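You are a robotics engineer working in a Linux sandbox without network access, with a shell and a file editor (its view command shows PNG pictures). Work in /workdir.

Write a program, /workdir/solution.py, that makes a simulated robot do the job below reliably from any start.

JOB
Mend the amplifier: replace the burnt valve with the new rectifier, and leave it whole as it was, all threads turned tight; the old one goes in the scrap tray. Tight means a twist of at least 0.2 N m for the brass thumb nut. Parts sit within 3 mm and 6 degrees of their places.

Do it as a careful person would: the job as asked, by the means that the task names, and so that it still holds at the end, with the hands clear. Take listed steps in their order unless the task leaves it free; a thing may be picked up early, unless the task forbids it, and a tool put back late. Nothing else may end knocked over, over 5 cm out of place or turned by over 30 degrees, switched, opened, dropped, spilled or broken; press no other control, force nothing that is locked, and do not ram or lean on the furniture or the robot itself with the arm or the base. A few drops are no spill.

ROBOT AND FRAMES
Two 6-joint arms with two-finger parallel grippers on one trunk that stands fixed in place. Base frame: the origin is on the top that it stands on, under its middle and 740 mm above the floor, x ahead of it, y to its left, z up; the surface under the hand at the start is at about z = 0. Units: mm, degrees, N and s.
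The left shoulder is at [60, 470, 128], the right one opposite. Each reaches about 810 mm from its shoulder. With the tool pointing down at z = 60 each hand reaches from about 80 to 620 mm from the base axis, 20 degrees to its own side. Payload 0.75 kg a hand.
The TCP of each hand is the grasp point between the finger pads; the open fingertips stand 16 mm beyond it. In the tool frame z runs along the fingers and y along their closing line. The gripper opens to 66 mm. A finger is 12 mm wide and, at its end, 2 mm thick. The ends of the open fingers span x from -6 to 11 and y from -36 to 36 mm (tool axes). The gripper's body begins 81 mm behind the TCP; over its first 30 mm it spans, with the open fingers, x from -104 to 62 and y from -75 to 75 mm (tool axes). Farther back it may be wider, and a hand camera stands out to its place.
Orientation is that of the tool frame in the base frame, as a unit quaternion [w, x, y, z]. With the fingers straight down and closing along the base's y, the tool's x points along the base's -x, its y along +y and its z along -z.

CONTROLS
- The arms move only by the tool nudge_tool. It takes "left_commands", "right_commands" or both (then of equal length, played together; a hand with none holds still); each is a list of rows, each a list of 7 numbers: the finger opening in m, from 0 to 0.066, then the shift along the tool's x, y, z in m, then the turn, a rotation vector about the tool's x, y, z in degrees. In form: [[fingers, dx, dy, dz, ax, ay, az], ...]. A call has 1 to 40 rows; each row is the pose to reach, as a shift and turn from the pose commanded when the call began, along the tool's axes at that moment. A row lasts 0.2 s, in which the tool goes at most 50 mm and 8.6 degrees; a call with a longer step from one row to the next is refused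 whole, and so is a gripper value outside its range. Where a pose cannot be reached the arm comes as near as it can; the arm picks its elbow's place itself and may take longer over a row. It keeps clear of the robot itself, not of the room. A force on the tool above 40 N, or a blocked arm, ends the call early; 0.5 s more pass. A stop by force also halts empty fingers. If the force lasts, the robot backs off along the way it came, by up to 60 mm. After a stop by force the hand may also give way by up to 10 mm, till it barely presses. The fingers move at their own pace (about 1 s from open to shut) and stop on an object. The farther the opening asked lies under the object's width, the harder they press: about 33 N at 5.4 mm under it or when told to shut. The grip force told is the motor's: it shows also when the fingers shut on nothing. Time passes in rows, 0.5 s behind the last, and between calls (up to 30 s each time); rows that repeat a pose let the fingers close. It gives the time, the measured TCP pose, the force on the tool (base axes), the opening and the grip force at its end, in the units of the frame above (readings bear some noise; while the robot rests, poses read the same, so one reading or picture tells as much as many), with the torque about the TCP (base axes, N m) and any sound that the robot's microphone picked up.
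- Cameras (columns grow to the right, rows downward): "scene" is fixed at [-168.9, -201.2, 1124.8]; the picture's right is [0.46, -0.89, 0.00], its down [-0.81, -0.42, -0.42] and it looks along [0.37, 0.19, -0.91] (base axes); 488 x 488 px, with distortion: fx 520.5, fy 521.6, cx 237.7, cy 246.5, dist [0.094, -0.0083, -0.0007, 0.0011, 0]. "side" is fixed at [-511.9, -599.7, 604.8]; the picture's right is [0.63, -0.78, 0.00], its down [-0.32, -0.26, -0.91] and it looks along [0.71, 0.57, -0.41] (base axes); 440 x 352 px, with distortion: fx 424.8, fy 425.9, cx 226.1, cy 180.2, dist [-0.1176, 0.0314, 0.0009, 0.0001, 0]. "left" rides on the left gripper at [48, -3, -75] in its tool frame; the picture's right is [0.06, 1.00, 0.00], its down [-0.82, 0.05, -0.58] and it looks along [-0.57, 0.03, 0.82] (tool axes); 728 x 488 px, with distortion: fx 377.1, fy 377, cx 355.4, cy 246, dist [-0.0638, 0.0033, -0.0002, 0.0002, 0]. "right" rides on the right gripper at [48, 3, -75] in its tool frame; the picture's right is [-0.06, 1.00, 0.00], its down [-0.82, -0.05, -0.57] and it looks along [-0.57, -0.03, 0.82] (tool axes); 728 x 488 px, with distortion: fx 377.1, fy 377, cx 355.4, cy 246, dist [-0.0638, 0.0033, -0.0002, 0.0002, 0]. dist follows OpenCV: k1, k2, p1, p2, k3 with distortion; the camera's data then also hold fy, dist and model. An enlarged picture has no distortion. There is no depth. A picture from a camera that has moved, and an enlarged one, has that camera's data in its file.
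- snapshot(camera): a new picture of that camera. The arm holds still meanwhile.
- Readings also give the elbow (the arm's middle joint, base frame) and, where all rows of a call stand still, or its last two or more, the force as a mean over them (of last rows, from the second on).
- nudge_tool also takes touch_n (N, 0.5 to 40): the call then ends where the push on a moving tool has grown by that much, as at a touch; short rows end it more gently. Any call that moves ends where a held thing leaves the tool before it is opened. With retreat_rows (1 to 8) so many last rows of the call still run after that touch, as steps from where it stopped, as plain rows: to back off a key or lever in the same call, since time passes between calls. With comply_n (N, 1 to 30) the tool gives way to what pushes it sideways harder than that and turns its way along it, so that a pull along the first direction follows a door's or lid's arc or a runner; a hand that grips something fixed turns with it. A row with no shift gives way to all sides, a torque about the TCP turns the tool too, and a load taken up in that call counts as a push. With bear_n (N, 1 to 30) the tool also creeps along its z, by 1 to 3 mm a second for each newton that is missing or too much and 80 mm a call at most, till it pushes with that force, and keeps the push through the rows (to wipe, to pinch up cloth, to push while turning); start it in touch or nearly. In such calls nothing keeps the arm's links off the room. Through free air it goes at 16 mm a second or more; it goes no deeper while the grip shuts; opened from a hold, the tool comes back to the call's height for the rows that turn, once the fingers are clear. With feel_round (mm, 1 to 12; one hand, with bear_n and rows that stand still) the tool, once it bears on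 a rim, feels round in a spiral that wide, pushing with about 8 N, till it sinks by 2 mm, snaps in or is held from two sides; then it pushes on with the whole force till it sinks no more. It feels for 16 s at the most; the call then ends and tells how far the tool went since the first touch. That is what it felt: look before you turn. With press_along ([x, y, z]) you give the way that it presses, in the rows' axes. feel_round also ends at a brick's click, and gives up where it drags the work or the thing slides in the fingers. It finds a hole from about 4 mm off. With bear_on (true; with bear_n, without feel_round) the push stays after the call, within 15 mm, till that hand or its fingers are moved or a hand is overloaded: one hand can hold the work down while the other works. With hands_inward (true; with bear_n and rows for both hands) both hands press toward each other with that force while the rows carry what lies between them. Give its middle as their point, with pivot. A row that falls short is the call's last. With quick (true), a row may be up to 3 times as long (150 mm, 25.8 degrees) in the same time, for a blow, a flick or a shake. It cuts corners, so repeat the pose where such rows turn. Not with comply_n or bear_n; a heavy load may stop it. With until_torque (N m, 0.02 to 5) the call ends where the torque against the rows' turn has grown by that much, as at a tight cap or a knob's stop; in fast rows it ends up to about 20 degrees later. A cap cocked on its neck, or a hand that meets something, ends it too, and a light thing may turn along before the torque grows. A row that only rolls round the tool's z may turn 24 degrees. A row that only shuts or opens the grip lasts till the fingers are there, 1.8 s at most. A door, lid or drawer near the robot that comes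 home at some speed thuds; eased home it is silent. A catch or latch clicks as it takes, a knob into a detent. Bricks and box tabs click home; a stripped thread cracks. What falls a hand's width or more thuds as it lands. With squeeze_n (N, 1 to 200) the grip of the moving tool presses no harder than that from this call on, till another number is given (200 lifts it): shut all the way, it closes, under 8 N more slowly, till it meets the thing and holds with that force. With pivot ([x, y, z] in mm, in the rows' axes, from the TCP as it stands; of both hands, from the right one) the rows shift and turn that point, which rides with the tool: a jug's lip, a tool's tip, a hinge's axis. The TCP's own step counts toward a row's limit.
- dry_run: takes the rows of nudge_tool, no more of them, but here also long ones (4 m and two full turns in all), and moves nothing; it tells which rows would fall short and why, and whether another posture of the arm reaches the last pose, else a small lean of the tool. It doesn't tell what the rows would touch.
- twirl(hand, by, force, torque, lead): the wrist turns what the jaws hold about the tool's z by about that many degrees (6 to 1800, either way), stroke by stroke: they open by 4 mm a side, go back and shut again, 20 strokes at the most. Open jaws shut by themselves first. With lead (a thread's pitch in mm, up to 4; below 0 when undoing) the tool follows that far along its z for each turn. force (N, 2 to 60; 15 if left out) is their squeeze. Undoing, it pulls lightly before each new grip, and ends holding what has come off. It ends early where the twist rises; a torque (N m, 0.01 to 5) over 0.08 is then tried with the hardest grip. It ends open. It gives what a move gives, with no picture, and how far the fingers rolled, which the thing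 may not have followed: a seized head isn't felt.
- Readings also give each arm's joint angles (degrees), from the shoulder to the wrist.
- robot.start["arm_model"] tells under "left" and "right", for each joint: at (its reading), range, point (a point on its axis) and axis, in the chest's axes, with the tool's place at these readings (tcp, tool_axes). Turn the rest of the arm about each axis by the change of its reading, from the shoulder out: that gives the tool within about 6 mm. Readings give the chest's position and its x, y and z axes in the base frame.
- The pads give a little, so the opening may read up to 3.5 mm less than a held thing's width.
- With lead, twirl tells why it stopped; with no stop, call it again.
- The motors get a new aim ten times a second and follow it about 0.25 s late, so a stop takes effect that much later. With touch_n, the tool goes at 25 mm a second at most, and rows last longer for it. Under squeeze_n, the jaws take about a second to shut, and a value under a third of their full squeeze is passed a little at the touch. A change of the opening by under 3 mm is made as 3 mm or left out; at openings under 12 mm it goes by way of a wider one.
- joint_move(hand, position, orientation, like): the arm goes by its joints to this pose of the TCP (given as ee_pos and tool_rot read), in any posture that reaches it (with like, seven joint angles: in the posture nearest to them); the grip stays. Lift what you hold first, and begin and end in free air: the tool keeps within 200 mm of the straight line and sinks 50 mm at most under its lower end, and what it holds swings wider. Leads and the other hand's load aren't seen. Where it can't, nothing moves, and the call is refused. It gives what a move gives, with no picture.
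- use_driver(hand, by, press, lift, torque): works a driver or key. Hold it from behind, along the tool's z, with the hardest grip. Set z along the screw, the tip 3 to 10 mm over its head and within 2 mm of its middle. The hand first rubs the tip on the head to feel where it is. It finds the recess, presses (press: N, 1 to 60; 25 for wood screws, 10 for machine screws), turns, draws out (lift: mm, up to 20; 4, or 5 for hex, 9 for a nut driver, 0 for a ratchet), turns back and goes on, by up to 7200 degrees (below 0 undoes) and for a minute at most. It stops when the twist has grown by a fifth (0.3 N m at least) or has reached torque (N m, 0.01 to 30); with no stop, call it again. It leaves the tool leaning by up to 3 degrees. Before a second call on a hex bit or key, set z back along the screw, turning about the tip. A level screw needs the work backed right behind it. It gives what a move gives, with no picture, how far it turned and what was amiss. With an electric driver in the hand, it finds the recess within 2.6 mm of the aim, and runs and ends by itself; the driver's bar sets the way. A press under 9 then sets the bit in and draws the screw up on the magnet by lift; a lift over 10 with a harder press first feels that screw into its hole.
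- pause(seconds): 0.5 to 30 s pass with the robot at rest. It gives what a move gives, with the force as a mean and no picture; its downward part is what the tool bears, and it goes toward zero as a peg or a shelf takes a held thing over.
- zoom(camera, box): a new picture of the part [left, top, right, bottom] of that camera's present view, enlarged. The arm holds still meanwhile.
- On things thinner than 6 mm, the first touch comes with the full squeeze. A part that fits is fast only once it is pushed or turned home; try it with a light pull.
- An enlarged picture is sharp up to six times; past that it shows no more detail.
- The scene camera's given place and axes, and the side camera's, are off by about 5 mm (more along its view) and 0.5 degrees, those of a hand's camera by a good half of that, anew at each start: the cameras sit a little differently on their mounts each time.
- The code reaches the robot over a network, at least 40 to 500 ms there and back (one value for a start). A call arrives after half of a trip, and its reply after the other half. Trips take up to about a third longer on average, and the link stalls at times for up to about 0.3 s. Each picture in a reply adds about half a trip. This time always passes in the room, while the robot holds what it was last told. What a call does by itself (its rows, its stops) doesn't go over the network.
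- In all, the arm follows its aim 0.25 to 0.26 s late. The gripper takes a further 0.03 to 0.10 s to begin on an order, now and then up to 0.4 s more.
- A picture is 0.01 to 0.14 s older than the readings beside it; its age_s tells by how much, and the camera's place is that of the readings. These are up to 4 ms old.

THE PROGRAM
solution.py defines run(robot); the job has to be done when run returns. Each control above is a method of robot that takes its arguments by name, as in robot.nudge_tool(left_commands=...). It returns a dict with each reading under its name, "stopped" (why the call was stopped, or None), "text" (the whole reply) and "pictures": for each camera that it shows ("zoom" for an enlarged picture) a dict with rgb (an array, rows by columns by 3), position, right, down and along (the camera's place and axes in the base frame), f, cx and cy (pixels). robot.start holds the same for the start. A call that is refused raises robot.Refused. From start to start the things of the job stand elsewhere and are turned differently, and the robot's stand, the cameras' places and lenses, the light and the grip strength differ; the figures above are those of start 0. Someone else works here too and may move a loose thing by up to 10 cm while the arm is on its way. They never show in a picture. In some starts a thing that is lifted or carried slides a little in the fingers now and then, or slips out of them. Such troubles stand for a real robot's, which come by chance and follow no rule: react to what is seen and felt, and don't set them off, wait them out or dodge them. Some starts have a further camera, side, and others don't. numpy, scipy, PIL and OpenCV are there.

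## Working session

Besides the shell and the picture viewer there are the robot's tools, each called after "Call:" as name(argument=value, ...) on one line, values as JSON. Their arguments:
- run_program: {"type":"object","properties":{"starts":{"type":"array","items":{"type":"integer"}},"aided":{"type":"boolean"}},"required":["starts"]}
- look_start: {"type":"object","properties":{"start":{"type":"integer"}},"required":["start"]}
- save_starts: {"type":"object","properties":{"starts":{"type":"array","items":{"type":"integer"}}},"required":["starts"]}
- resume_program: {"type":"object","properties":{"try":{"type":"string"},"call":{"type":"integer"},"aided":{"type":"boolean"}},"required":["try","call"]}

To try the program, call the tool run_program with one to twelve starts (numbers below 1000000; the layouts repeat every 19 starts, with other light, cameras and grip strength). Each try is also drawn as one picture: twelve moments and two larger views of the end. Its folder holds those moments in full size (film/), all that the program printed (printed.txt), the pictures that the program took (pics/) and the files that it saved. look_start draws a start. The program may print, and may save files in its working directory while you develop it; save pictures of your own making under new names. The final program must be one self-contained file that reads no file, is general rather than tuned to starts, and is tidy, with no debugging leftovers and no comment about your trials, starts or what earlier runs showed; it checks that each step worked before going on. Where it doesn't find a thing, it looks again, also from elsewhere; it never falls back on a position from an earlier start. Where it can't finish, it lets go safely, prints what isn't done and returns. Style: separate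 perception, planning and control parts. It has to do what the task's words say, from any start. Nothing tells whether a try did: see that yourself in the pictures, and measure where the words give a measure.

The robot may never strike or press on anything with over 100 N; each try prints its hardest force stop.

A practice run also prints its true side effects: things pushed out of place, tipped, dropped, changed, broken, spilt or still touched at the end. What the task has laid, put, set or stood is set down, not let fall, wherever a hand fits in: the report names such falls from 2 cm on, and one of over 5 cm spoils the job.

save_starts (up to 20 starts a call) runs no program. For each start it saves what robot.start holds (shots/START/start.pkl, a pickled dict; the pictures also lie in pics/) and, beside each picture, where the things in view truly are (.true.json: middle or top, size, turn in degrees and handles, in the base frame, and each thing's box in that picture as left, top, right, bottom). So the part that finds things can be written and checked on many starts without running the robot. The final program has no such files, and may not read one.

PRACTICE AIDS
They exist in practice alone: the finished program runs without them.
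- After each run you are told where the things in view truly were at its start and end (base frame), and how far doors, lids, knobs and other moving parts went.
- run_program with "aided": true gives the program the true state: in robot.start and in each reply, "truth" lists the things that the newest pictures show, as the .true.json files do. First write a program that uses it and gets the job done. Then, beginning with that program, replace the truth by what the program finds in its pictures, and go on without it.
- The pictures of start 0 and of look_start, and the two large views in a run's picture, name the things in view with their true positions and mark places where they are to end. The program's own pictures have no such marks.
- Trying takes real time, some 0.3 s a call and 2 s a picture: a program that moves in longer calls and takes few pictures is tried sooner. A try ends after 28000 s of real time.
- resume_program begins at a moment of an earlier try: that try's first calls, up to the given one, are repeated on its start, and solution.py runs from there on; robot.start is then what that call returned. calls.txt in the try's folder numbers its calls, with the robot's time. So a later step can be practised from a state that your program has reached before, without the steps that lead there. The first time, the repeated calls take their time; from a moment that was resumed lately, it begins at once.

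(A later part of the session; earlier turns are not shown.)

```bash
cd /workdir; cat src/60_job.py; cat w/drop.py
```

```text
# ======================================================================================
# Control: the repair
# ======================================================================================

SHUT, LOOSE = 19.0, 31.0  # openings for the strokes on a nut
STROKE, STROKE_LEAD = 30.0, 0.079  # a stroke's angle, and how far it moves the nut along its thread
SWING = 13.0  # so far either way, the hand turns without touching the cage
TIGHT, FIRM = 0.21, 0.3  # the twist that a nut has to bear, and the one that is aimed at
# The force and the twist to and fro of each push on the rectifier.
PUSHES = [(9, 0), (14, 2), (14, 4), (16, 7), (19, 4), (22, 7)] + [(force, 2) for force in range(25, 41, 3)]


def stroke(way, shut=SHUT):
    """The rows of one stroke on a nut: clockwise for way 1, back for -1."""
    half, whole = way * STROKE / 2, way * STROKE
    return [(shut, 0), (shut, half), (shut, whole), (shut, whole), (LOOSE, whole), (LOOSE, half), (LOOSE, 0)]


class Repair(Workbench):
    """The steps of the job.  Each can be called again after a mishap, and goes on from where it got to."""

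    def __init__(self, robot):
        super().__init__(robot)
        self.nuts = {1: Nut("left thumb nut"), -1: Nut("right thumb nut")}
        self.cage, self.burnt, self.rectifier = Cage(), Valve("burnt valve"), Valve("rectifier")
        self.burnt.lookalikes, self.rectifier.lookalikes = [self.rectifier], [self.burnt]
        self.tray, self.stand = Box("scrap tray", TRAY, [RED], TRAY_WALLS), Box("stand", STAND, [WOOD, BROWN])
        self.leaflet = Leaflet()
        for end, nut in self.nuts.items():
            nut.lookalikes = [self.nuts[-end], self.burnt, self.rectifier, self.stand, self.leaflet]
        self.socket = None

    def steps(self):
        return [("find the amplifier", self.find_bench),
                ("look over the bench", self.survey),
                ("take the left thumb nut off", lambda: self.take_nut_off(self.left)),
                ("take the right thumb nut off", lambda: self.take_nut_off(self.right)),
                ("take the cage off", self.take_cage_off),
                ("put the burnt valve in the scrap tray", self.scrap_burnt_valve),
                ("put the new rectifier in", self.put_rectifier_in),
                ("put the cage back", self.put_cage_on),
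                ("screw the right thumb nut tight", lambda: self.put_nut_on(self.right)),
                ("screw the left thumb nut tight", lambda: self.put_nut_on(self.left))]

    # ---- the first look round

    def find_bench(self):
        place_robot(self.room, self.arms)
        self.room.put("unseen", np.eye(4), [((100, -600, 0), (600, 700, 265))])
        for arm in self.arms:
            self.rest(arm)
        fixed = [name for name in ("scene", "side") if name in self.robot.start["pictures"]]
        bench = find_amplifier([View(self.robot.start["pictures"][name]) for name in fixed])
        if bench is None:
            bench = find_amplifier([View(self.robot.snapshot(camera=name)["pictures"][name]) for name in fixed])
        for arm in self.arms:
            arm.bench = needed(bench, "amplifier")
        place_robot(self.room, self.arms)
        self.room.put("unseen", np.eye(4), [((150, -700, 0), (400, 700, 280)), ((-60, -400, 0), (150, 400, 160))])
        self.room.put("chassis", np.eye(4), [CHASSIS, CAPACITOR] + CORES + BELLS + SOCKETS)
        self.note(self.cage, np.eye(4))
        self.note_valves()
        for end, nut in self.nuts.items():
            self.note(nut, on_stud(end, NUT_SEAT_Z))
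            self.room.put(f"stud {end}", on_stud(end, 0), [((0, 0, DECK_Z), (0, 0, STUD_TOP))], 3)

    def note_valves(self):
        self.room.put("valves", np.eye(4), [carry(seated_valve(socket), self.burnt.boxes[0])
                                            for socket in self.amplifier.valves], BASE_RADIUS)

    def calibrate(self, arm):
        """Learn how the hand's camera sits, how it shows colours and where the hand truly is."""
        self.travel(arm, needed(look_pose(arm, self.room, (30, 60 * arm.end, 60), 330), "place to look from"), OPEN)
        if not arm.calibrate_mount([self.robot.start["pictures"][arm.side], arm.picture()]):
            raise Trouble(f"the {arm.side} camera does not make out its fingers")
        arm.balance = arm.balance * white_balance(self.sight(arm, True), self.amplifier)
        return self.sight(arm)

    def survey(self):
        right = self.alone(self.right)
        views = [self.calibrate(right), self.look_at(right, (100, -280, 0), 380, 20),
                 self.look_at(right, (-120, -200, 0), 380)]
        self.gather(views, [self.tray])
        left = self.alone(self.left)
        views = [self.calibrate(left), self.look_at(left, (-100, 130, 0), 380),
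                 self.look_at(left, (-40, 300, 0), 380, -90), self.look_at(left, (120, 230, 0), 380, -20)]
        self.gather(views, [self.stand, self.rectifier, self.leaflet])
        place_robot(self.room, self.arms)
        self.room.put("unseen", np.eye(4), [((280, -900, 0), (600, 900, 110))]
                      + ([((170, 0, 0), (400, 700, 280))] if self.leaflet.lost else []))
        for arm, part in ((self.left, self.rectifier), (self.right, self.tray)):
            if part.lost:
                self.search(self.alone(arm), part, (50, 250 * arm.end, 0))

    def gather(self, views, parts):
        for view in views:
            self.mat.add(view)
        for part in parts:
            for view in reversed(views):
                if self.spot(part, view):
                    break

    # ---- the thumb nuts

    def nut_height(self, arm, nut):
        """How high the nut sits on its stud; the hand has to be over it."""
        self.sight(arm, True)
        view = arm.look_closely(nut.pose[:3, 3] + NUT_HEIGHT * EZ, 22)
        T, fit = refit([view], nut_model, nut.pose, [1.5, 1.5, 4, 0, 0, 0], 30, 5)
        if not fit.good(0.4) or np.linalg.norm(T[:2, 3] - on_stud(arm.end, 0)[:2, 3]) > 5:
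            nut.lost = True
            raise Trouble(f"the {nut.name} is not on its stud")
        self.note(nut, on_stud(arm.end, T[2, 3]))
        return T[2, 3]

    def reach_nut(self, arm, nut, swing):
        """Put the open fingers round the nut on its stud; gives the nut's height."""
        self.travel(arm, stud_grip(arm.end, 95, 0), 44)
        self.sight(arm, True)
        arm.move(stud_grip(arm.end, 76, swing))
        z = np.clip(self.nut_height(arm, nut), NUT_SEAT_Z, STUD_TOP)
        arm.grip(36)
        arm.settle(stud_grip(arm.end, z + 16, swing), within=0.8)
        self.close_in(arm, stud_grip(arm.end, z, swing))
        return z

    def line_up(self, arm, goal):
        d = difference(goal, arm.pose)
        if np.linalg.norm(d[:2]) > 1.8 or abs(d[2]) > 2 or abs(d[5]) > 3:
            arm.settle(goal, within=1.0, twist=2.0)

    def unscrew(self, arm, nut):
        z = self.reach_nut(arm, nut, -STROKE / 2)
        for batch in range(26):
            self.line_up(arm, stud_grip(arm.end, min(z, THREAD_TOP), -STROKE / 2))
            if z > THREAD_TOP + 0.1 and self.lift_nut(arm, nut):
                return
            arm.roll(stroke(-1, SHUT if batch else 0) * 5)
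            z += 5 * STROKE_LEAD
        raise Trouble(f"the {nut.name} does not come off")

    def lift_nut(self, arm, nut):
        """Lift the nut off its stud; False if the thread still holds it."""
        nut.pose = on_stud(arm.end, THREAD_TOP)
        self.grasp(arm, nut)
        if arm.held_down():
            self.let_go(arm, LOOSE, nut.pose)
            return False
        self.amplifier.nuts.pop(arm.end, None)
        arm.move(shifted(arm.pose, 20 * EZ))
        return True

    def pick_nut(self, arm, nut):
        """Pick a loose nut up; True if it stood upright on the mat and is held straight from above."""
        grip = self.approach(arm, nut, lambda: needed(nut_grip(arm, self.room, nut), "grip for the nut"), 55, 20)
        straight = nut.upright and not ground(nut.middle) and angle_between(grip[:3, 2], -EZ) < 7
        if straight:
            arm.settle(grip, within=1.0, twist=3.0)
        self.grasp(arm, nut)
        arm.move(shifted(arm.pose, 30 * EZ), pace=10.0)
        return straight

    def take_nut(self, arm, nut):
        """Take a loose nut from above; one that has fallen over is first turned back, a grip at a time."""
        for _ in range(6):
            if self.pick_nut(arm, nut):
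                return
            self.park_nut(arm)
        raise Trouble(f"the {nut.name} does not come to lie right way up")

    def park_nut(self, arm):
        place = nut_place(arm, self.room, self.mat, [self.rectifier.middle, self.tray.middle])
        self.set_down(arm, needed(place, "place for the nut"), 44, 55)

    def take_nut_off(self, arm):
        nut = self.nuts[self.alone(arm).end]
        if arm.load is None and nut.lost:
            self.search(arm, nut)
            if not ground(nut.middle):
                self.amplifier.nuts.pop(arm.end, None)
                return
        if arm.load is None and self.at_stud(arm, nut):
            self.unscrew(arm, nut)
        self.amplifier.nuts.pop(arm.end, None)
        if arm.load is None:
            self.pick_nut(arm, nut)
        self.park_nut(arm)

    @staticmethod
    def at_stud(arm, nut):
        return nut.upright and np.linalg.norm(nut.pose[:2, 3] - on_stud(arm.end, 0)[:2, 3]) < 6

    def check_nut_hold(self, arm):
        """See that the nut sits straight in the fingers, and so near their axis that they clear the cage."""
        self.check_hold(arm, self.sight(arm, True), (NUT_HEIGHT * EZ, 22))
        tilt = angle_between(arm.held[:3, 2], -EZ)
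        if tilt > 9 or not -4.5 < arm.held[0, 3] < 2.8:
            raise Trouble(f"the {arm.load.name} sits askew in the fingers")
        if tilt < 4:
            arm.held = pose(arm.held[:3, 3], hand_pose((0, 0, 0), 0)[:3, :3].T)

    def start_nut(self, arm, nut):
        """Set the held nut on its stud and give it a first stroke; it is let go only once the thread holds it."""
        def over(z, offset=(0, 0, 0)):
            T = stud_grip(arm.end, z, STROKE / 2) @ arm.held
            return pose(on_stud(arm.end, z)[:3, 3] + offset, level(T)[:3, :3]) @ inverse(arm.held)

        self.travel(arm, over(88))
        self.check_nut_hold(arm)
        for radius, angle in ((0, 0), (0.8, 90), (0, 0), (1.2, 0), (1.2, 180), (1.2, -90), (2, 60), (2, 120)):
            offset = radius * heading(angle * arm.end)
            arm.move(over(71), pace=6.0)
            self.check_nut_hold(arm)
            arm.settle(over(66.5, offset), arm.held[:3, 3], twist=2.0)
            arm.touch_down(over(THREAD_TOP, offset), 4.5, 6, 1.5)
            arm.roll([(0, 10), (0, 20), (0, STROKE - 2)])
            arm.relax()
            if arm.held_down():
                self.let_go(arm, LOOSE, on_stud(arm.end, THREAD_TOP))
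                self.amplifier.nuts[arm.end] = THREAD_TOP
                return self.swing_to(arm, STROKE / 2)
        raise Trouble(f"the thread does not take the {nut.name}")

    @staticmethod
    def swing_of(arm):
        return wrap(bearing(arm.pose[:3, 0]) - bearing(stud_grip(arm.end, 0, 0)[:3, 0]))

    def swing_to(self, arm, swing):
        """Roll the open fingers to where a stroke is to begin."""
        by = self.swing_of(arm) - swing
        arm.roll([(LOOSE, by / 2), (LOOSE, by)])

    def screw_down(self, arm, nut):
        """Run the nut down its thread by quick strokes, until it is nearly home."""
        self.line_up(arm, stud_grip(arm.end, nut.pose[2, 3], STROKE / 2))
        z = self.nut_height(arm, nut)
        for _ in range(8):
            batches = int(min((z - NUT_SEAT_Z - 0.5) / (5 * STROKE_LEAD), 5))
            if batches < 1:
                return
            for batch in range(batches):
                self.line_up(arm, stud_grip(arm.end, min(z, THREAD_TOP) - 5 * STROKE_LEAD * batch, STROKE / 2))
                arm.roll(stroke(1) * 5, until_torque=0.25)
                if arm.stopped:
                    arm.grip(LOOSE)
                    break
            self.line_up(arm, stud_grip(arm.end, z - 5 * STROKE_LEAD * batches, STROKE / 2))
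            before, z = z, self.nut_height(arm, nut)
            if before - z < 0.7 and z > THREAD_TOP - 1 and self.lift_nut(arm, nut):
                raise Trouble(f"the thread has not taken the {nut.name}")

    def begin_stroke(self, arm, swing, opening):
        """Take the nut near its seat, with the fingertips well clear of the flange."""
        self.swing_to(arm, swing)
        self.line_up(arm, stud_grip(arm.end, NUT_SEAT_Z + 2, swing))
        arm.grip(opening)

    def meets_flange(self, arm):
        """One clockwise stroke; True if something resists it."""
        self.begin_stroke(arm, STROKE / 2, 0)
        arm.roll([(0, share * STROKE) for share in (0.25, 0.5, 0.75, 1, 1)], until_torque=0.15)
        met = bool(arm.stopped)
        if met:
            arm.relax()
        arm.grip(LOOSE)
        return met

    def wrench(self, arm, opening, enough):
        """A clockwise stroke by small steps, until two of them take `enough` twist; gives the twists, sorted."""
        self.begin_stroke(arm, SWING, opening)
        twists = []
        while len(twists) < 2 or (len(twists) < 12 and self.swing_of(arm) > 3 - SWING and twists[-2] < enough):
            arm.roll([(opening, 3)] * 2)
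            twists = sorted(twists + [arm.torque[2]])
        arm.relax()
        arm.grip(LOOSE)
        return np.array(twists)

    def tighten(self, arm, nut):
        """Turn the nut until it meets the flange, then tight.

        The wrist's own friction is felt with open fingers.  Weak fingers slip before the twist is
        FIRM, so after some strokes against the flange a twist that is just TIGHT will do.
        """
        friction, resisted = np.median(self.wrench(arm, LOOSE, np.inf)), 0
        for _ in range(70):
            if resisted or self.meets_flange(arm):
                twist = self.wrench(arm, 0, friction + FIRM)[-2] - friction
                if twist >= np.interp(resisted, (1, 6), (FIRM, TIGHT)):
                    return
                resisted = resisted + 1 if twist > TIGHT / 2 else 0
                if resisted > 12:
                    break
        raise Trouble(f"the {nut.name} does not come tight")

    def put_nut_on(self, arm):
        nut = self.nuts[self.alone(arm).end]
        self.amplifier.nuts.pop(arm.end, None)
        if arm.load is not None:
            self.park_nut(arm)  # after a mishap it is gripped anew
        if nut.lost:
            self.search(arm, nut)
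        if self.at_stud(arm, nut):
            self.amplifier.nuts[arm.end] = nut.pose[2, 3]
            self.reach_nut(arm, nut, STROKE / 2)
        else:
            self.take_nut(arm, nut)
            self.start_nut(arm, nut)
        self.screw_down(arm, nut)
        self.tighten(arm, nut)
        if self.nut_height(arm, nut) > NUT_SEAT_Z + 2.5:
< truncated lines 315-496 >
...t(tray, view) or not self.in_tray(valve):
            raise Trouble("the burnt valve is not seen in the scrap tray")

    def in_tray(self, valve):
        x, y, z = carry(inverse(self.tray.pose), valve.middle)
        return abs(x) < 42 and abs(y) < 62 and z < 28

    def find_stripe(self, arm, valve):
        """Look at a standing valve from several sides, until its stripe shows well away from its outline."""
        place, points = valve.pose[:3, 3], hand_points(OPEN)
        facings = [bearing(place - arm.shoulder) + swing for swing in (0, 120, -120, 60, -60, 180)]
        while facings:
            facing = facings.pop(0)
            goal = hand_pose(place + 125 * EZ - 50 * heading(facing), facing)
            if ease(arm, [goal], self.room, points) < 0.3:
                continue
            self.travel(arm, goal, OPEN)
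            if not self.spot(valve, self.sight(arm)) or not valve.upright:
                raise Trouble("the rectifier does not stand where it was set down")
            view = arm.look_closely(carry(valve.pose, 40 * EZ), 50)
            T, _ = refit([view], valve_model, level(valve.pose), [2, 2, 2, 0, 0, 0], 12, 3)
            stripe = stripe_bearing(view, T)
            if stripe is not None:
                aside, again = wrap(bearing(T[:3, 0]) + stripe + 180 - facing), valve.keyed
                self.note(valve, T @ spin(stripe + 180))
                valve.keyed = True
                facings = [] if abs(aside) < 48 or again else [facing + share * aside for share in (0.7, 0.4)]
        if not valve.keyed:
            raise Trouble("the rectifier's stripe is not seen")

    def plug_in(self, arm):
        """Carry the held rectifier over its socket, find the holes with its pins and push it home."""
        def seated(offset=(0, 0, 0)):
            return shifted(self.seat, offset) @ inverse(arm.held)

        if np.linalg.norm((arm.pose @ arm.held - self.seat)[:2, 3]) > 10:
            self.travel(arm, needed(socket_porch(arm, self.room, seated()), "way to the socket"))
            self.check_hold(arm, self.sight(arm))
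        arm.move(shifted(seated(), 28 * EZ), pace=12.0)
        for offset in [np.zeros(3)] * 2 + [1.2 * heading(angle) for angle in (0, 180, 90, -90)]:
            arm.settle(seated(offset + 20 * EZ), arm.held[:3, 3], 0.8)
            self.check_hold(arm, self.sight(arm, True), (45 * EZ, 45))
            arm.settle(seated(offset + 17 * EZ), arm.held[:3, 3])
            arm.touch_down(seated(offset), 13, -6, 12)
            if self.push_home(arm, seated(offset)):
                return
            arm.relax()
            arm.move(shifted(arm.pose, (seated()[2, 3] + 22 - arm.place[2]) * EZ), pace=5.0)
        self.rectifier.keyed = False
        raise Trouble("the rectifier does not go into its socket")

    @staticmethod
    def push_home(arm, goal):
        """Push ever harder, and twist a little so that the pins find their holes; True once the valve is home."""
        height = arm.place[2] - goal[2, 3]
        for force, twist in PUSHES:
            arm.strain(shifted(goal, (height - 1) * EZ), -force, twist=twist if height > 7.5 else min(twist, 2))
            height = arm.place[2] - goal[2, 3]
            if arm.heard("snap") or (height < 1.2 and force > 30):
                arm.strain(goal, -min(force + 3, 37))
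                return True
            if force >= 22 and height > 9:
                break
        return False

    def put_rectifier_in(self):
        valve = self.rectifier
        for _ in range(14):
            arm = next((arm for arm in self.arms if arm.load is valve), None)
            if arm is None:
                arm = self.alone(min(self.arms, key=lambda arm: np.linalg.norm(valve.middle - arm.shoulder + 60 * EY)))
                if valve.lost:
                    self.search(arm, valve)
                elif self.in_socket(valve) and valve.pose[2, 3] < self.seat[2, 3] + 4:
                    self.amplifier.valves.add(self.socket)
                    self.room.take(valve.name)
                    return self.note_valves()
                elif not valve.upright:
                    self.take_lying(arm, valve, True)
                elif not valve.keyed:
                    self.find_stripe(arm, valve)
                else:
                    self.take_standing(arm, valve)
                    arm.move(shifted(arm.pose, 25 * EZ), pace=10.0)
            elif valve.keyed:
                self.plug_in(arm)
                self.let_go(arm, 36)
                arm.move(shifted(arm.pose, 50 * EZ), pace=10.0)
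                self.spot(valve, self.look_at(arm, self.seat[:3, 3] + 30 * EZ, 200, -20, True))
            else:
                self.stand_up(arm)
        raise Trouble("the rectifier is not in its socket")

    def stand_up(self, arm):
        """Stand the held rectifier on its pins; if this grip does not allow it, lay it where another will."""
        place = standing_place(arm, self.room, self.mat)
        if place is not None:
            return self.set_down(arm, place, 60, 70)
        spots = mat_spots(self.room, self.mat, arm.shoulder, 450, 70)
        spots = sorted(spots, key=lambda spot: abs(np.linalg.norm((spot - arm.shoulder)[:2]) - 350))[:12]
        self.lay_down(arm, [(spot, bearing(arm.shoulder - spot) + swing) for swing in (0, 45, -45) for spot in spots])
        self.spot(self.rectifier, self.sight(arm))

    # ---- the end

    def put_away(self, arm):
        if arm.load is self.cage:
            self.take_cage_off()
        elif isinstance(arm.load, Nut):
            self.park_nut(arm)
        elif arm.load is not None:
            self.stand_up(arm)

    def leave(self):
        """Put down whatever a hand still holds, and take the hands clear; tells whether they are."""
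        for arm in self.arms:
            with contextlib.suppress(Trouble):
                self.persist(lambda: self.put_away(arm), 2)
            with contextlib.suppress(Trouble):
                if arm.load is not None:
                    self.put_down_here(arm)
            with contextlib.suppress(Trouble):
                self.persist(lambda: self.rest(arm), 3)
        return all(arm.resting for arm in self.arms)


def run(robot):
    repair = Repair(robot)
    steps = repair.steps()
    for number, (_, action) in enumerate(steps):
        try:
            repair.persist(action)
        except Trouble as trouble:
            print(f"Stopped: {trouble}. Not done: {'; '.join(name for name, _ in steps[number:])}.")
            break
    if not repair.leave():
        print("Not done: take the hands clear.")
import sys, traceback, functools
class D: f=None; depth=0; robot=None; rep=None; step=0; views=[]; notes=[]; fit=None; A=None
def say(*a):
    D.f.write('%4d %5.0f '%(D.robot.n,D.robot.clock)+' '*D.depth+' '.join(str(x) for x in a)+'\n'); D.f.flush()
def fmt(x):
    if isinstance(x,Arm): return x.side[0].upper()
    if isinstance(x,Part): return x.name
    if isinstance(x,View): return 'pic%d'%getattr(x,'no',-1)
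    if isinstance(x,Fit): return 'fit(%.2f/%d x=%s)'%(x.support,x.count,x.x.round(1))
    if isinstance(x,np.ndarray) and x.shape==(4,4): return 'T(%s b%.1f z%s)'%(x[:3,3].round(1),bearing(x[:3,0]),(x[:3,2]*[57.3,57.3,1]).round(1))
    if isinstance(x,np.ndarray): return str(x.round(1)) if x.size<8 else 'arr'
    if isinstance(x,(float,np.floating)): return '%.2f'%x
    if isinstance(x,(tuple,list)): return '('+','.join(fmt(v) for v in x)+')' if len(x)<5 else 'list%d'%len(x)
    if callable(x) or isinstance(x,(Room,Mat,Workbench)): return ''
    return str(x)
def keep(tag):
    pickle.dump((D.robot.n,D.robot.truth,D.step,_enc(D.rep,{})),open('st_%04d_%s.pkl'%(D.robot.n,tag),'wb')); pickle.dump(D.views,open('views.pkl','wb'))
def trace(owner,name,enter=True,state=False,after=None):
    f=getattr(owner,name) if owner else globals()[name]
    @functools.wraps(f)
    def g(*a,**k):
        if state: keep(name)
        if enter: say('>'+name,*[fmt(x) for x in a],*['%s=%s'%(n,fmt(x)) for n,x in k.items()])
        D.depth+=1; t=time.process_time()
        try: r=f(*a,**k)
        except Trouble as e:
            if not hasattr(e,'said'): e.said=1; say('!! TROUBLE',e)
            raise
        finally: D.depth-=1
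        t=time.process_time()-t
        if after or r is not None or not enter: say('='+name,*([] if enter else [fmt(x) for x in a]),'->',fmt(r),after(*a) if after else '','cpu%.0f'%t if t>3 else '')
        return r
    setattr(owner,name,g) if owner else globals().__setitem__(name,g)
def truth_of(part):
    n={'left thumb nut':'nut+1','right thumb nut':'nut-1','stand':'valve stand'}.get(part.name,part.name); t=D.robot.truth.get(n)
    if t is None or D.A is None or part.pose is None: return ''
    return 'mid %s true %s yaw %s tilt %s'%(part.middle.round(1),(np.array(t['centre'])-D.A),t['yaw'],t['tilt'])
def instrument():
    for n in 'take_cage set_down lay_down plug_in start_nut screw_down tighten lower_cage find_stripe take_standing take_lying stand_up pull_out take_nut pick_nut lift_nut search'.split(): trace(Repair,n,state=True)
    for n in 'travel rest look_at approach grasp let_go calibrate nut_height reach_nut unscrew wrench meets_flange lift_cage watch_cage check_cage leave'.split(): trace(Repair,n)
    trace(Repair,'spot',False,after=lambda s,p,v:truth_of(p))
    trace(Repair,'check_hold',True,after=lambda s,a,*r:'held '+fmt(a.held)+' at '+fmt(a.pose@a.held))
    trace(Part,'stays',False); trace(Ways,'winding',False)
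    for n in 'settle touch_down held_down strain'.split(): trace(Arm,n)
    for n in 'find_amplifier find_burnt_socket stripe_bearing nut_place cage_grip cage_place socket_grip socket_porch lying_grip standing_place nut_grip'.split(): trace(None,n,False)
    fe=fit_edges
    def fit_edges2(*a,**k): D.fit=r=fe(*a,**k); D.notes.append('%.2f/%d'%(r.support,r.count)); return r
    globals()['fit_edges']=fit_edges2
    def fits(): r=' '.join(D.notes[-12:]); D.notes=[]; return r
    for cls,n in ((Arm,'sight'),(Arm,'calibrate_mount')):
        def wrap_(f,n):
            def g(a,*r):
                D.notes=[]; T=a.pose@a.mount; ok=f(a,*r); say(n,fmt(a),ok,fits(),'moved',difference(a.pose@a.mount,T).round(1))
                if n=='sight' and D.views[-1]['no']==r[1].no: D.views[-1].update(pose=a.pose@a.mount,hand=a.pose,sighted=ok)
                return ok
            return g
        setattr(cls,n,wrap_(getattr(cls,n),n))
    for n in('spot','check_hold','nut_height','watch_cage'):
        def wrap2(f):
            def g(*a,**k):
                D.notes=[]
                try: return f(*a,**k)
                finally: say('  fits',fits())
            return g
        setattr(Repair,n,wrap2(getattr(Repair,n)))
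    av=Arm.view
    def view(a,p):
        v=av(a,p); v.no=D.robot.pics; D.views.append(dict(no=v.no,call=D.robot.n,side=a.side,pose=v.pose,hand=a.pose,width=a.width,load=a.load and a.load.name,held=a.held,pos=np.array(p['position']),f=p['f'],amp=copy.deepcopy(D.rep.amplifier.__dict__),truth=dict(D.robot.truth),parts={q.name:q.pose for q in [D.rep.cage,D.rep.burnt,D.rep.rectifier,D.rep.tray,*D.rep.nuts.values()]})); say('pic',v.no,a.side,'zoom' if p['f']>450 else ''); return v
    Arm.view=view
    rd=Arm.read; last={}
    def read(a,r):
        rd(a,r)
        if D.rep is None: return
        T=a.pose; ex=[l for l in a.text.split('\n') if l.startswith('heard')]
        say('.',a.side[0],T[:3,3].round(1),'z',(T[:2,2]*57.3).round(1),'f%.1f'%bearing(-T[:3,0]),'F',a.force,'Tz %.2f'%a.torque[2],'w',a.width,'gf',a.grip_force,a.stopped or '',*ex)
    Arm.read=read
    rc=Repair.recover
    def recover(s):
        e=sys.exc_info(); msg='%d: %s @%s'%(D.robot.n,e[1],'>'.join(f.name for f in traceback.extract_tb(e[2]) if f.name not in('g','persist','<lambda>'))); say('RECOVER',msg); print(msg); rc(s); keep('recovered')
    Repair.recover=recover
STOP=globals().get('STOP',99)
def run(robot):
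    D.robot=robot=Spy(robot); D.f=open('log.txt','w'); instrument()
    first,rep=restore(robot) if 'STATE' in globals() else (0,Repair(robot))
    D.rep=rep
    if 'valve stand' in robot.truth and 'amplifier chassis' in robot.truth: D.A=np.r_[np.array(robot.truth['amplifier chassis']['centre'][:2])-[40,0],0]
    try:
        for D.step,(name,act) in enumerate(rep.steps()):
            if D.step<first: continue
            if D.step>STOP: return
            say('#### STEP',D.step,name); keep('step%d'%D.step)
            try: rep.persist(act)
            except Trouble as t: print('STOPPED in',name,':',t); break
        else: print('ALL STEPS DONE')
        rep.leave()
    except Exception:
        say(traceback.format_exc()); print(traceback.format_exc()[-700:])
    finally:
        print('calls',robot.n,'pics',robot.pics,'clock',robot.clock); keep('end')
def _more():
    w=Repair.wrench
    def wrench(s,arm,*a):
        r=w(s,arm,*a); arm.picture(); t=D.robot.truth.get('nut%+d'%arm.end,{}); say('TWIST',arm.side[0],a[0],r.round(2).tolist(),'yaw',t.get('yaw'),'z',t.get('centre',[0,0,0])[2]); return r
    Repair.wrench=wrench
_more()
def run(robot):
    D.robot=robot=Spy(robot); D.f=open('log.txt','w'); instrument()
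    D.rep=rep=Repair(robot)
    D.A=np.r_[np.array(robot.truth['amplifier chassis']['centre'][:2])-[40,0],0]
    rng=np.random.default_rng(int(abs(robot.start['right_ee_pos'][0])*10))
    try:
        for D.step,(name,act) in enumerate(rep.steps()[:4]): rep.persist(act)
        for arm in (rep.right,rep.left):
            nut=rep.nuts[arm.end]; rep.alone(arm)
            def fetch():
                if arm.load is not None: rep.park_nut(arm)
                if nut.lost: rep.search(arm,nut)
                rep.take_nut(arm,nut)
            rep.persist(fetch)
            for k in range(4):
                for _ in range(20):
                    p=np.array([rng.uniform(-50,25),arm.end*rng.uniform(108,175),rng.uniform(90,125)])
                    goal=hand_pose(p,-90*arm.end+rng.uniform(-20,20),rng.uniform(0,25))
                    if ease(arm,[goal],rep.room,arm.outline(40))>.5: break
                rep.travel(arm,goal); nut.pose=arm.pose@arm.held; nut.lost=True; arm.load=None; arm.grip(36); robot.pause(seconds=2)
                n0=robot.n; say('#### DROP',arm.side,p.round()); keep('drop')
                try: rep.persist(fetch); rep.travel(arm,stud_grip(arm.end,88,15)); rep.check_nut_hold(arm); t=robot.truth['nut%+d'%arm.end]; print('drop',arm.side,p.round(),'ok',robot.n-n0,'calls, tilt',t['tilt'])
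                except Trouble as t:
                    print('drop',arm.side,p.round(),'FAILED',t,np.array(robot.truth['nut%+d'%arm.end]['centre'])-D.A,robot.truth['nut%+d'%arm.end]['tilt'])
                    if arm.load is None: break
            if arm.load is not None: rep.persist(lambda: rep.park_nut(arm))
        rep.leave()
    except Exception:
        say(traceback.format_exc()); print(traceback.format_exc()[-700:])
    finally:
        print('calls',robot.n,'pics',robot.pics,'clock',robot.clock); keep('end')
```

```bash
cd /workdir; cat src/50_bench.py
```

```text
# ======================================================================================
# Control: skills that all steps share
# ======================================================================================

REST = (230.0, 440.0, 350.0)  # where the left hand waits, in the base frame; the right one is opposite


class Workbench:
    """Both arms and what they know of the bench."""

    def __init__(self, robot):
        self.robot = robot
        self.left, self.right = self.arms = [Arm(robot, side, robot.start) for side in ("left", "right")]
        self.amplifier, self.room, self.mat = Amplifier(), Room(), Mat()
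        self.searches = 0

    def other(self, arm):
        return self.right if arm is self.left else self.left

    def note(self, part, T):
        part.pose, part.lost = T, False
        self.room.put(part.name, T, part.boxes, part.radius)

    # ---- getting about

    def travel(self, arm, goal, opening=None):
        other = self.other(arm)
        if not other.resting:
            points = other.outline()
            self.room.put("other hand", other.pose, [(points.min(0) - 70 * EZ, points.max(0))])
        ways = Ways(arm, goal, self.room, arm.outline(opening))
        way = ways.plain() or ways.winding()
        self.room.take("other hand")
        arm.follow(needed(way, f"clear way for the {arm.side} arm"), opening)

    def rest(self, arm):
        if not arm.resting:
            self.travel(arm, inverse(arm.bench) @ hand_pose(np.multiply(REST, (1, arm.end, 1)), 0))
            arm.resting = True

    def alone(self, arm):
        """Send the other arm out of this one's way."""
        self.rest(self.other(arm))
        return arm

    # ---- looking

    def sight(self, arm, must=False):
        """A new view; where the amplifier shows in it, the hand's pose is corrected by that."""
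        view, other = arm.look(), self.other(arm)
        clear = view if other.load is None else view.without(carry(other.pose @ other.held, other.load.points))
        if not arm.sight(self.amplifier, clear) and must:
            raise Trouble(f"the {arm.side} camera does not make out the amplifier")
        return view.at(arm.pose @ arm.mount)

    def look_at(self, arm, point, distance, facing=None, must=False):
        goal = needed(look_pose(arm, self.room, point, distance, facing), "place to look from")
        self.travel(arm, goal, OPEN if arm.load is None else None)
        return self.sight(arm, must)

    def spot(self, part, view):
        """Bring a part's pose up to date by a view; False if the view does not show it."""
        T = part.find(view)
        if T is not None:
            self.note(part, T)
        part.lost = T is None
        return T is not None

    def search(self, arm, part, middle=None):
        """Look for a part, first where it was last and then ever farther around.

        A small part counts as found only once it is seen from close by.
        """
        def seen_closely(point):
            with contextlib.suppress(Trouble):
                view = self.look_at(arm, point, 170, bearing(point - arm.shoulder) + swing)
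                return self.spot(part, view) and view.depth(part.middle) < 260
            return False

        spots = grid_points(part.middle if middle is None else middle, 420, 60.0)
        spots[:, 2] = [ground(spot) + 10 for spot in spots]
        spots = np.vstack([spots[:1], spots[1:][self.room.distances(spots[1:], [part.name]) > 0]])
        swing, self.searches = (0, 50, -50)[self.searches % 3], self.searches + 1
        small, last, looks = part.size.max() < 40, part.pose, 0
        if small and seen_closely(spots[0]):
            return
        while len(spots) and looks < 14:
            done = np.arange(len(spots)) == 0
            with contextlib.suppress(Trouble):
                view = self.look_at(arm, spots[0], 330, bearing(spots[0] - arm.shoulder) + swing)
                self.mat.add(view)
                if self.spot(part, view) and (not small or seen_closely(part.middle)):
                    return
                shown = view.shows(spots[:, None] + disc_points(40)).all(1) & (view.depth(spots) < 500)
                done |= shown & ~behind(spots, view.eye, self.amplifier(view.eye)[1])
                looks += 1
            part.pose, part.lost, spots = last, True, spots[~done]
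        raise Trouble(f"the {part.name} is nowhere to be seen")

    def check_hold(self, arm, view, closely=None):
        """Find how the part sits in the fingers now; `closely` is a point of it to enlarge."""
        part, hand, spread = arm.load, arm.pose, [4, 1, 4, 1.5, 8, 1.5]
        slides = [sign * size * np.eye(6)[axis] for sign in (-1, 1) for axis, size in ((0, 6), (2, 7), (4, 12))]

        def fitted(view, held, start=None, reaches=(20, 12, 8, 5, 3, 2)):
            fit = fit_edges([view.unmasked()], part.model, lambda x: hand @ step(x) @ held, spread, reaches, start)
            return fit, step(fit.x) @ held

        fits = [fitted(view, arm.held, slide) for slide in [None] + slides]
        if not any(fit.good(0.6) for fit, _ in fits):
            drops = np.arange(12, part.size[2] / 2.5, 6)
            sunk = (fitted(view, shifted(arm.held, -drop * hand[2, :3])) for drop in drops)
            fits += [(fit, held) for fit, held in sunk if fit.good(0.55)]
        fit, held = max(fits, key=lambda pair: pair[0].support + 0.05 * (pair is fits[0]))
        if fit.good(0.4):
            arm.held = held
        if fit.good(0.4) and closely is not None:
            view = arm.look_closely(carry(hand @ held, closely[0]), closely[1])
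            fit, held = fitted(view, held, reaches=(12, 8, 5, 4))
            if fit.good(0.4):
                arm.held = held

    # ---- taking and setting down

    def approach(self, arm, part, plan, back, near):
        """Put the open fingers round a part, by way of looks from `back` and from `near` before it.

        `plan` gives a grip and an opening for the part's pose.  It is asked anew if the part has moved.
        """
        doubted = None
        for _ in range(6):
            confirmed = False
            if part.lost:
                before = part.middle
                self.search(arm, part)
                confirmed = np.linalg.norm(part.middle - before) < 6
            part.lost = True  # so that it is looked at anew if no grip or no way is found
            before, (grip, opening) = part.pose, plan()
            self.travel(arm, backed(grip, back), opening)
            part.lost = False
            if not self.spot(part, self.sight(arm)) and not confirmed:
                continue
            part.lost, planned, grip = False, grip, part.pose @ inverse(before) @ grip
            if np.linalg.norm(difference(grip, planned)) > 14:
                continue
            arm.settle(backed(grip, near), within=0.7)
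            if part.stays(arm.look()) or (doubted is not None and np.linalg.norm(part.middle - doubted) < 3):
                self.close_in(arm, grip)
                return grip
            doubted = part.middle
            arm.move(backed(grip, back))
        raise Trouble(f"the {part.name} does not stay where it was seen")

    @staticmethod
    def close_in(arm, grip):
        arm.move(grip, pace=6.0)
        if np.linalg.norm(arm.place - grip[:3, 3]) > 9:
            raise Trouble(f"something is in the way of the {arm.side} hand")

    def grasp(self, arm, part, gently=False):
        held = inverse(arm.pose) @ part.pose
        if gently:
            arm.grip(0, 8)
        arm.grip(0)
        if not part.fills(arm.width, 5):
            part.lost = True
            raise Trouble(f"the fingers have missed the {part.name}")
        arm.load, arm.held = part, shifted(held, -carry(held, part.points.mean(0))[1] * EY)
        self.room.take(part.name)

    def let_go(self, arm, opening, T=None):
        """Open the fingers without a jerk; T is the part's pose, if it is not the one it was held in."""
        part = arm.load
        arm.relax()
        arm.grip(0, 3)
        self.note(part, arm.pose @ arm.held if T is None else T)
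        arm.load = None
        arm.grip(min(part.widths[1] + 8, opening))
        if opening > arm.opening + 3:
            arm.grip(opening)

    def set_down(self, arm, place, opening, back):
        """Stand the held part on the mat, draw the hand back and see that the part is there."""
        part = arm.load
        self.travel(arm, shifted(place @ inverse(arm.held), 28 * EZ))
        self.check_hold(arm, self.sight(arm))
        goal = place @ inverse(arm.held)
        arm.settle(shifted(goal, 12 * EZ), within=2.0, twist=3.0)
        if arm.touch_down(goal, 6, 10) > 7:
            self.room.put(f"something at {np.round(place[:2, 3])}", pose(place[:3, 3] * [1, 1, 0]), [STAND])
            raise Trouble(f"something lies where the {part.name} was to go")
        self.let_go(arm, opening, shifted(place, (arm.place - goal[:3, 3]) * [1, 1, 0]))
        arm.move(backed(arm.pose, back), pace=12.0)
        if not self.spot(part, self.sight(arm)):
            self.search(arm, part)

    def lay_down(self, arm, places, tray=None):
        """Lay the held valve on its side, at one of the places: on the mat, or in a tray."""
        def plan(places):
            floor = 0.0 if tray is None else TRAY_FLOOR
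            return needed(laying_way(arm, self.room, places, floor), f"way to lay the {arm.load.name} down")

        way, _, place = plan(places)
        self.travel(arm, shifted(way[0], 40 * EZ))
        view = self.sight(arm)
        if tray is not None and not tray.stays(view):
            tray.lost = True
            raise Trouble(f"the {tray.name} has been moved")
        self.check_hold(arm, view)
        way, valve, _ = plan([place])
        self.travel(arm, shifted(way[0], 15 * EZ))
        arm.move(shifted(way[0], 2 * EZ), pace=5.0)
        arm.grip(0, 8)
        arm.send(arm.lead(arm.route(way + [way[-1]], 4.0, 3.0))[0])
        self.let_go(arm, 44, valve)
        arm.move(shifted(arm.pose, 70 * EZ))

    # ---- mishaps

    def recover(self):
        """See what the hands still hold, and lift them off whatever they touch."""
        reply = self.robot.pause(seconds=1.0)
        for arm in self.arms:
            arm.read(reply)
            if arm.resting:
                continue
            if arm.slipped:
                arm.load.pose, arm.load.lost = arm.pose @ arm.held, True
                arm.load = None
            with contextlib.suppress(Trouble):
                arm.relax()
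                arm.grip(min(max(arm.width, 24) + 10, OPEN) if arm.load is None else 0)
                arm.move(shifted(arm.pose, 35 * EZ), pace=8.0)

    def persist(self, action, tries=5):
        """Do a step, and take it up again after a mishap."""
        for left in reversed(range(tries)):
            try:
                return action()
            except (Trouble, self.robot.Refused, np.linalg.LinAlgError) as mishap:
                self.recover()
                if not left:
                    raise Trouble(str(mishap)) from mishap

    def put_down_here(self, arm):
        """Lower the load until it bears on whatever is beneath it, and let go."""
        height = carry(arm.pose, arm.outline())[:, 2].min()
        arm.touch_down(shifted(arm.pose, -height * EZ), height, 10, height)
        self.let_go(arm, OPEN)
        arm.move(shifted(arm.pose, 50 * EZ))
```

```bash
cd /workdir; sed -n 310,500p src/60_job.py
```

```text
            self.start_nut(arm, nut)
        self.screw_down(arm, nut)
        self.tighten(arm, nut)
        if self.nut_height(arm, nut) > NUT_SEAT_Z + 2.5:
            raise Trouble(f"the {nut.name} has jammed above the flange")
        self.amplifier.nuts[arm.end] = NUT_SEAT_Z
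        arm.grip(40)
        arm.move(shifted(arm.pose, 35 * EZ), pace=10.0)

    # ---- the cage

    def take_cage(self):
        arm, cage = self.right, self.cage
        if cage.lost or not self.spot(cage, self.look_at(arm, cage.middle, 280, 90 + bearing(cage.pose[:3, 0]))):
            self.search(arm, cage)
        grip = self.approach(arm, cage, lambda: (
            cage.pose @ needed(cage_grip(arm, self.room, cage), "grip for the cage"), OPEN), CAGE_BACK, 48)
        arm.settle(grip, within=0.8)
        self.grasp(arm, cage)
        self.amplifier.cage = None

    def lift_cage(self):
        """Lift the held cage straight up, off the valves or off the mat, and farther if it sinks in the fingers."""
        arm = self.right
        for _ in range(3):
            x, y, z = (arm.pose @ arm.held)[:3, 3]
            if np.hypot(x, y) < 40 and z < CAGE_LIFT - 7:
                arm.move(shifted(arm.pose, min(CAGE_LIFT - z, 18) * EZ), pace=4.0)
                arm.move(shifted(inverse(arm.held), (x, y, CAGE_LIFT)), pace=10.0)
            elif z < 20 - DECK_Z:
                arm.move(shifted(arm.pose, 30 * EZ), pace=10.0)
            else:
                return
            self.check_hold(arm, self.sight(arm))

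    def take_cage_off(self):
        arm, cage = self.alone(self.right), self.cage
        if arm.load is None and cage.lost:
            self.search(arm, cage)
        if arm.load is None:
            if np.linalg.norm(cage.middle[:2]) > 120 and not ground(cage.middle):
                return
            self.take_cage()
        self.lift_cage()
        self.set_down(arm, needed(cage_place(arm, self.room, self.mat), "place for the cage"), OPEN, CAGE_BACK)

    def watch_cage(self, posts):
        """Let the left camera tell, from two posts, where the held cage truly is; gives by how much that is news."""
        left, right = self.left, self.right
        guess, wholes, closes = right.pose @ right.held, [], []
        for post in sorted(posts, key=lambda post: np.linalg.norm(post[:3, 3] - left.place)):
            if np.linalg.norm(post[:3, 3] - left.place) > 10:
                self.travel(left, post, OPEN)
            wholes.append(self.sight(left, True))
            closes.append(left.look_closely(carry(guess, (0, STUD_Y - 10, DECK_Z)), 45))
        T = needed(find_held_cage(wholes, closes, guess), "cage in the left camera's views")
        right.held = inverse(right.pose) @ T
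        return np.linalg.norm(difference(T, guess)[:2])

    def lower_cage(self, posts):
        """Lower the held cage over the valves, until its flanges lie on the deck."""
        arm = self.right

        def settle(z, dx=0.0, dy=0.0, within=0.4):
            arm.settle(shifted(inverse(arm.held), (dx, dy, z)), carry(arm.held, DECK_Z * EZ), within, 0.3)

        self.check_hold(arm, self.sight(arm))
        self.watch_cage(posts)
        settle(CAGE_LIFT, within=1.5)
        arm.move(shifted(inverse(arm.held), 20 * EZ), pace=8.0)
        for dx, dy in ((0, 0), (0, 0), (0, 2), (0, -2), (2, 0), (-2, 0)):
            for _ in range(3):
                settle(18, dx, dy)
                if self.watch_cage(posts) < 0.8:
                    break
            settle(17, dx, dy)
            if arm.touch_down(shifted(inverse(arm.held), (dx, dy, 0)), 12, 7) < 3:
                return
            arm.relax()
            arm.move(shifted(inverse(arm.held), 20 * EZ), pace=5.0)
        raise Trouble("the cage does not go over its studs")

    def put_cage_on(self):
        arm = self.right
        if arm.load is None:
            self.alone(arm)
            self.take_cage()
        self.lift_cage()
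        if inverse(arm.held)[2, 3] > CAGE_GRIP + 12:
            self.take_cage_off()
            raise Trouble("the cage sinks in the fingers")
        posts = needed(watching_posts(self.left, self.room), "places to watch the cage from")
        self.travel(self.left, posts[0], OPEN)
        self.sight(self.left, True)
        self.travel(arm, shifted(inverse(arm.held), (CAGE_LIFT + 3) * EZ))
        self.lower_cage(posts)
        self.let_go(arm, OPEN, np.eye(4))
        arm.move(backed(arm.pose, CAGE_BACK), pace=12.0)
        self.rest(self.left)
        self.check_cage(arm)

    def check_cage(self, arm):
        """See that the cage lies flat in its place, and note how it sits on its studs."""
        self.travel(arm, needed(look_pose(arm, self.room, (0, -60, 70), 280, 70), "place to look from"))
        view = arm.look()
        seen = arm.sight(self.amplifier, view.without(self.cage.points, 8))
        if not seen or not self.spot(self.cage, view.at(arm.pose @ arm.mount)):
            raise Trouble("the cage is not seen in its place")
        ends = [(0, end * STUD_Y, DECK_Z) for end in (-1, 1)]
        if abs(carry(self.cage.pose, ends) - ends).max() > 3.5:
            raise Trouble("the cage does not lie flat in its place")
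        self.amplifier.cage = shifted(level(self.cage.pose), -self.cage.pose[2, 3] * EZ)

    # ---- the valves

    @property
    def seat(self):
        return seated_valve(self.socket)

    def in_socket(self, valve):
        return valve.upright and np.linalg.norm(valve.pose[:3, 3] - self.seat[:3, 3]) < 9

    def take_standing(self, arm, valve):
        """Take an upright valve from above, with the grip that will suit it in the socket."""
        def plan():
            if not valve.upright:
                raise Trouble(f"the {valve.name} has fallen over")
            grip = socket_grip(arm, self.room, self.seat, valve)
            return valve.pose @ needed(grip, f"grip for the {valve.name}"), 42

        arm.settle(self.approach(arm, valve, plan, 50, 42), within=0.5)
        if not valve.keyed and valve is self.rectifier:
            raise Trouble("the rectifier has been moved")
        self.grasp(arm, valve, gently=True)

    def take_lying(self, arm, valve, for_standing):
        def plan():
            grip = lying_grip(arm, self.room, valve, for_standing) if for_standing else None
            return needed(grip or lying_grip(arm, self.room, valve, False), f"grip for the {valve.name}")

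        self.approach(arm, valve, plan, 50, 28)
        self.grasp(arm, valve)
        valve.keyed = False
        arm.move(shifted(arm.pose, 40 * EZ), pace=10.0)
        self.check_hold(arm, arm.look())

    def pull_out(self, arm):
        start = arm.pose
        for force in range(8, 40, 2):
            rise = arm.place[2] - start[2, 3]
            if rise > PIN_LENGTH + 2:
                arm.relax()
                arm.move(shifted(start, 32 * EZ), pace=10.0)
                return
            arm.strain(shifted(start, rise * EZ), force, 0.6)
        self.let_go(arm, 36, self.seat)
        raise Trouble("the burnt valve does not come out")

    def find_burnt_valve(self, arm):
        for facing in (0, 60, 120):
            with contextlib.suppress(Trouble):
                if self.socket is None:
                    self.socket = find_burnt_socket(self.look_at(arm, (0, 0, 90), 240, facing, True))
        self.amplifier.valves.remove(needed(self.socket, "burnt valve"))
        self.note(self.burnt, self.seat)
        self.note_valves()

    def scrap_burnt_valve(self):
        arm, valve, tray = self.alone(self.right), self.burnt, self.tray
        if self.socket is None:
            self.find_burnt_valve(arm)
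        if arm.load is None:
            if valve.lost:
                self.search(arm, valve)
            if self.in_tray(valve):
                return
            plugged = self.in_socket(valve)
            self.take_standing(arm, valve) if valve.upright else self.take_lying(arm, valve, False)
            if plugged:
                self.pull_out(arm)
                arm.move(needed(socket_porch(arm, self.room, self.seat @ inverse(arm.held)), "way out"))
        if tray.lost or not self.spot(tray, self.look_at(arm, tray.middle, 340)):
            self.search(arm, tray)
        self.lay_down(arm, [(tray.middle, bearing(tray.pose[:3, 1]) + half) for half in (0, 180)], tray)
        view = self.look_at(arm, tray.middle, 260)
        if not self.spot(valve, view) or not self.spot(tray, view) or not self.in_tray(valve):
            raise Trouble("the burnt valve is not seen in the scrap tray")

    def in_tray(self, valve):
        x, y, z = carry(inverse(self.tray.pose), valve.middle)
        return abs(x) < 42 and abs(y) < 62 and z < 28
```

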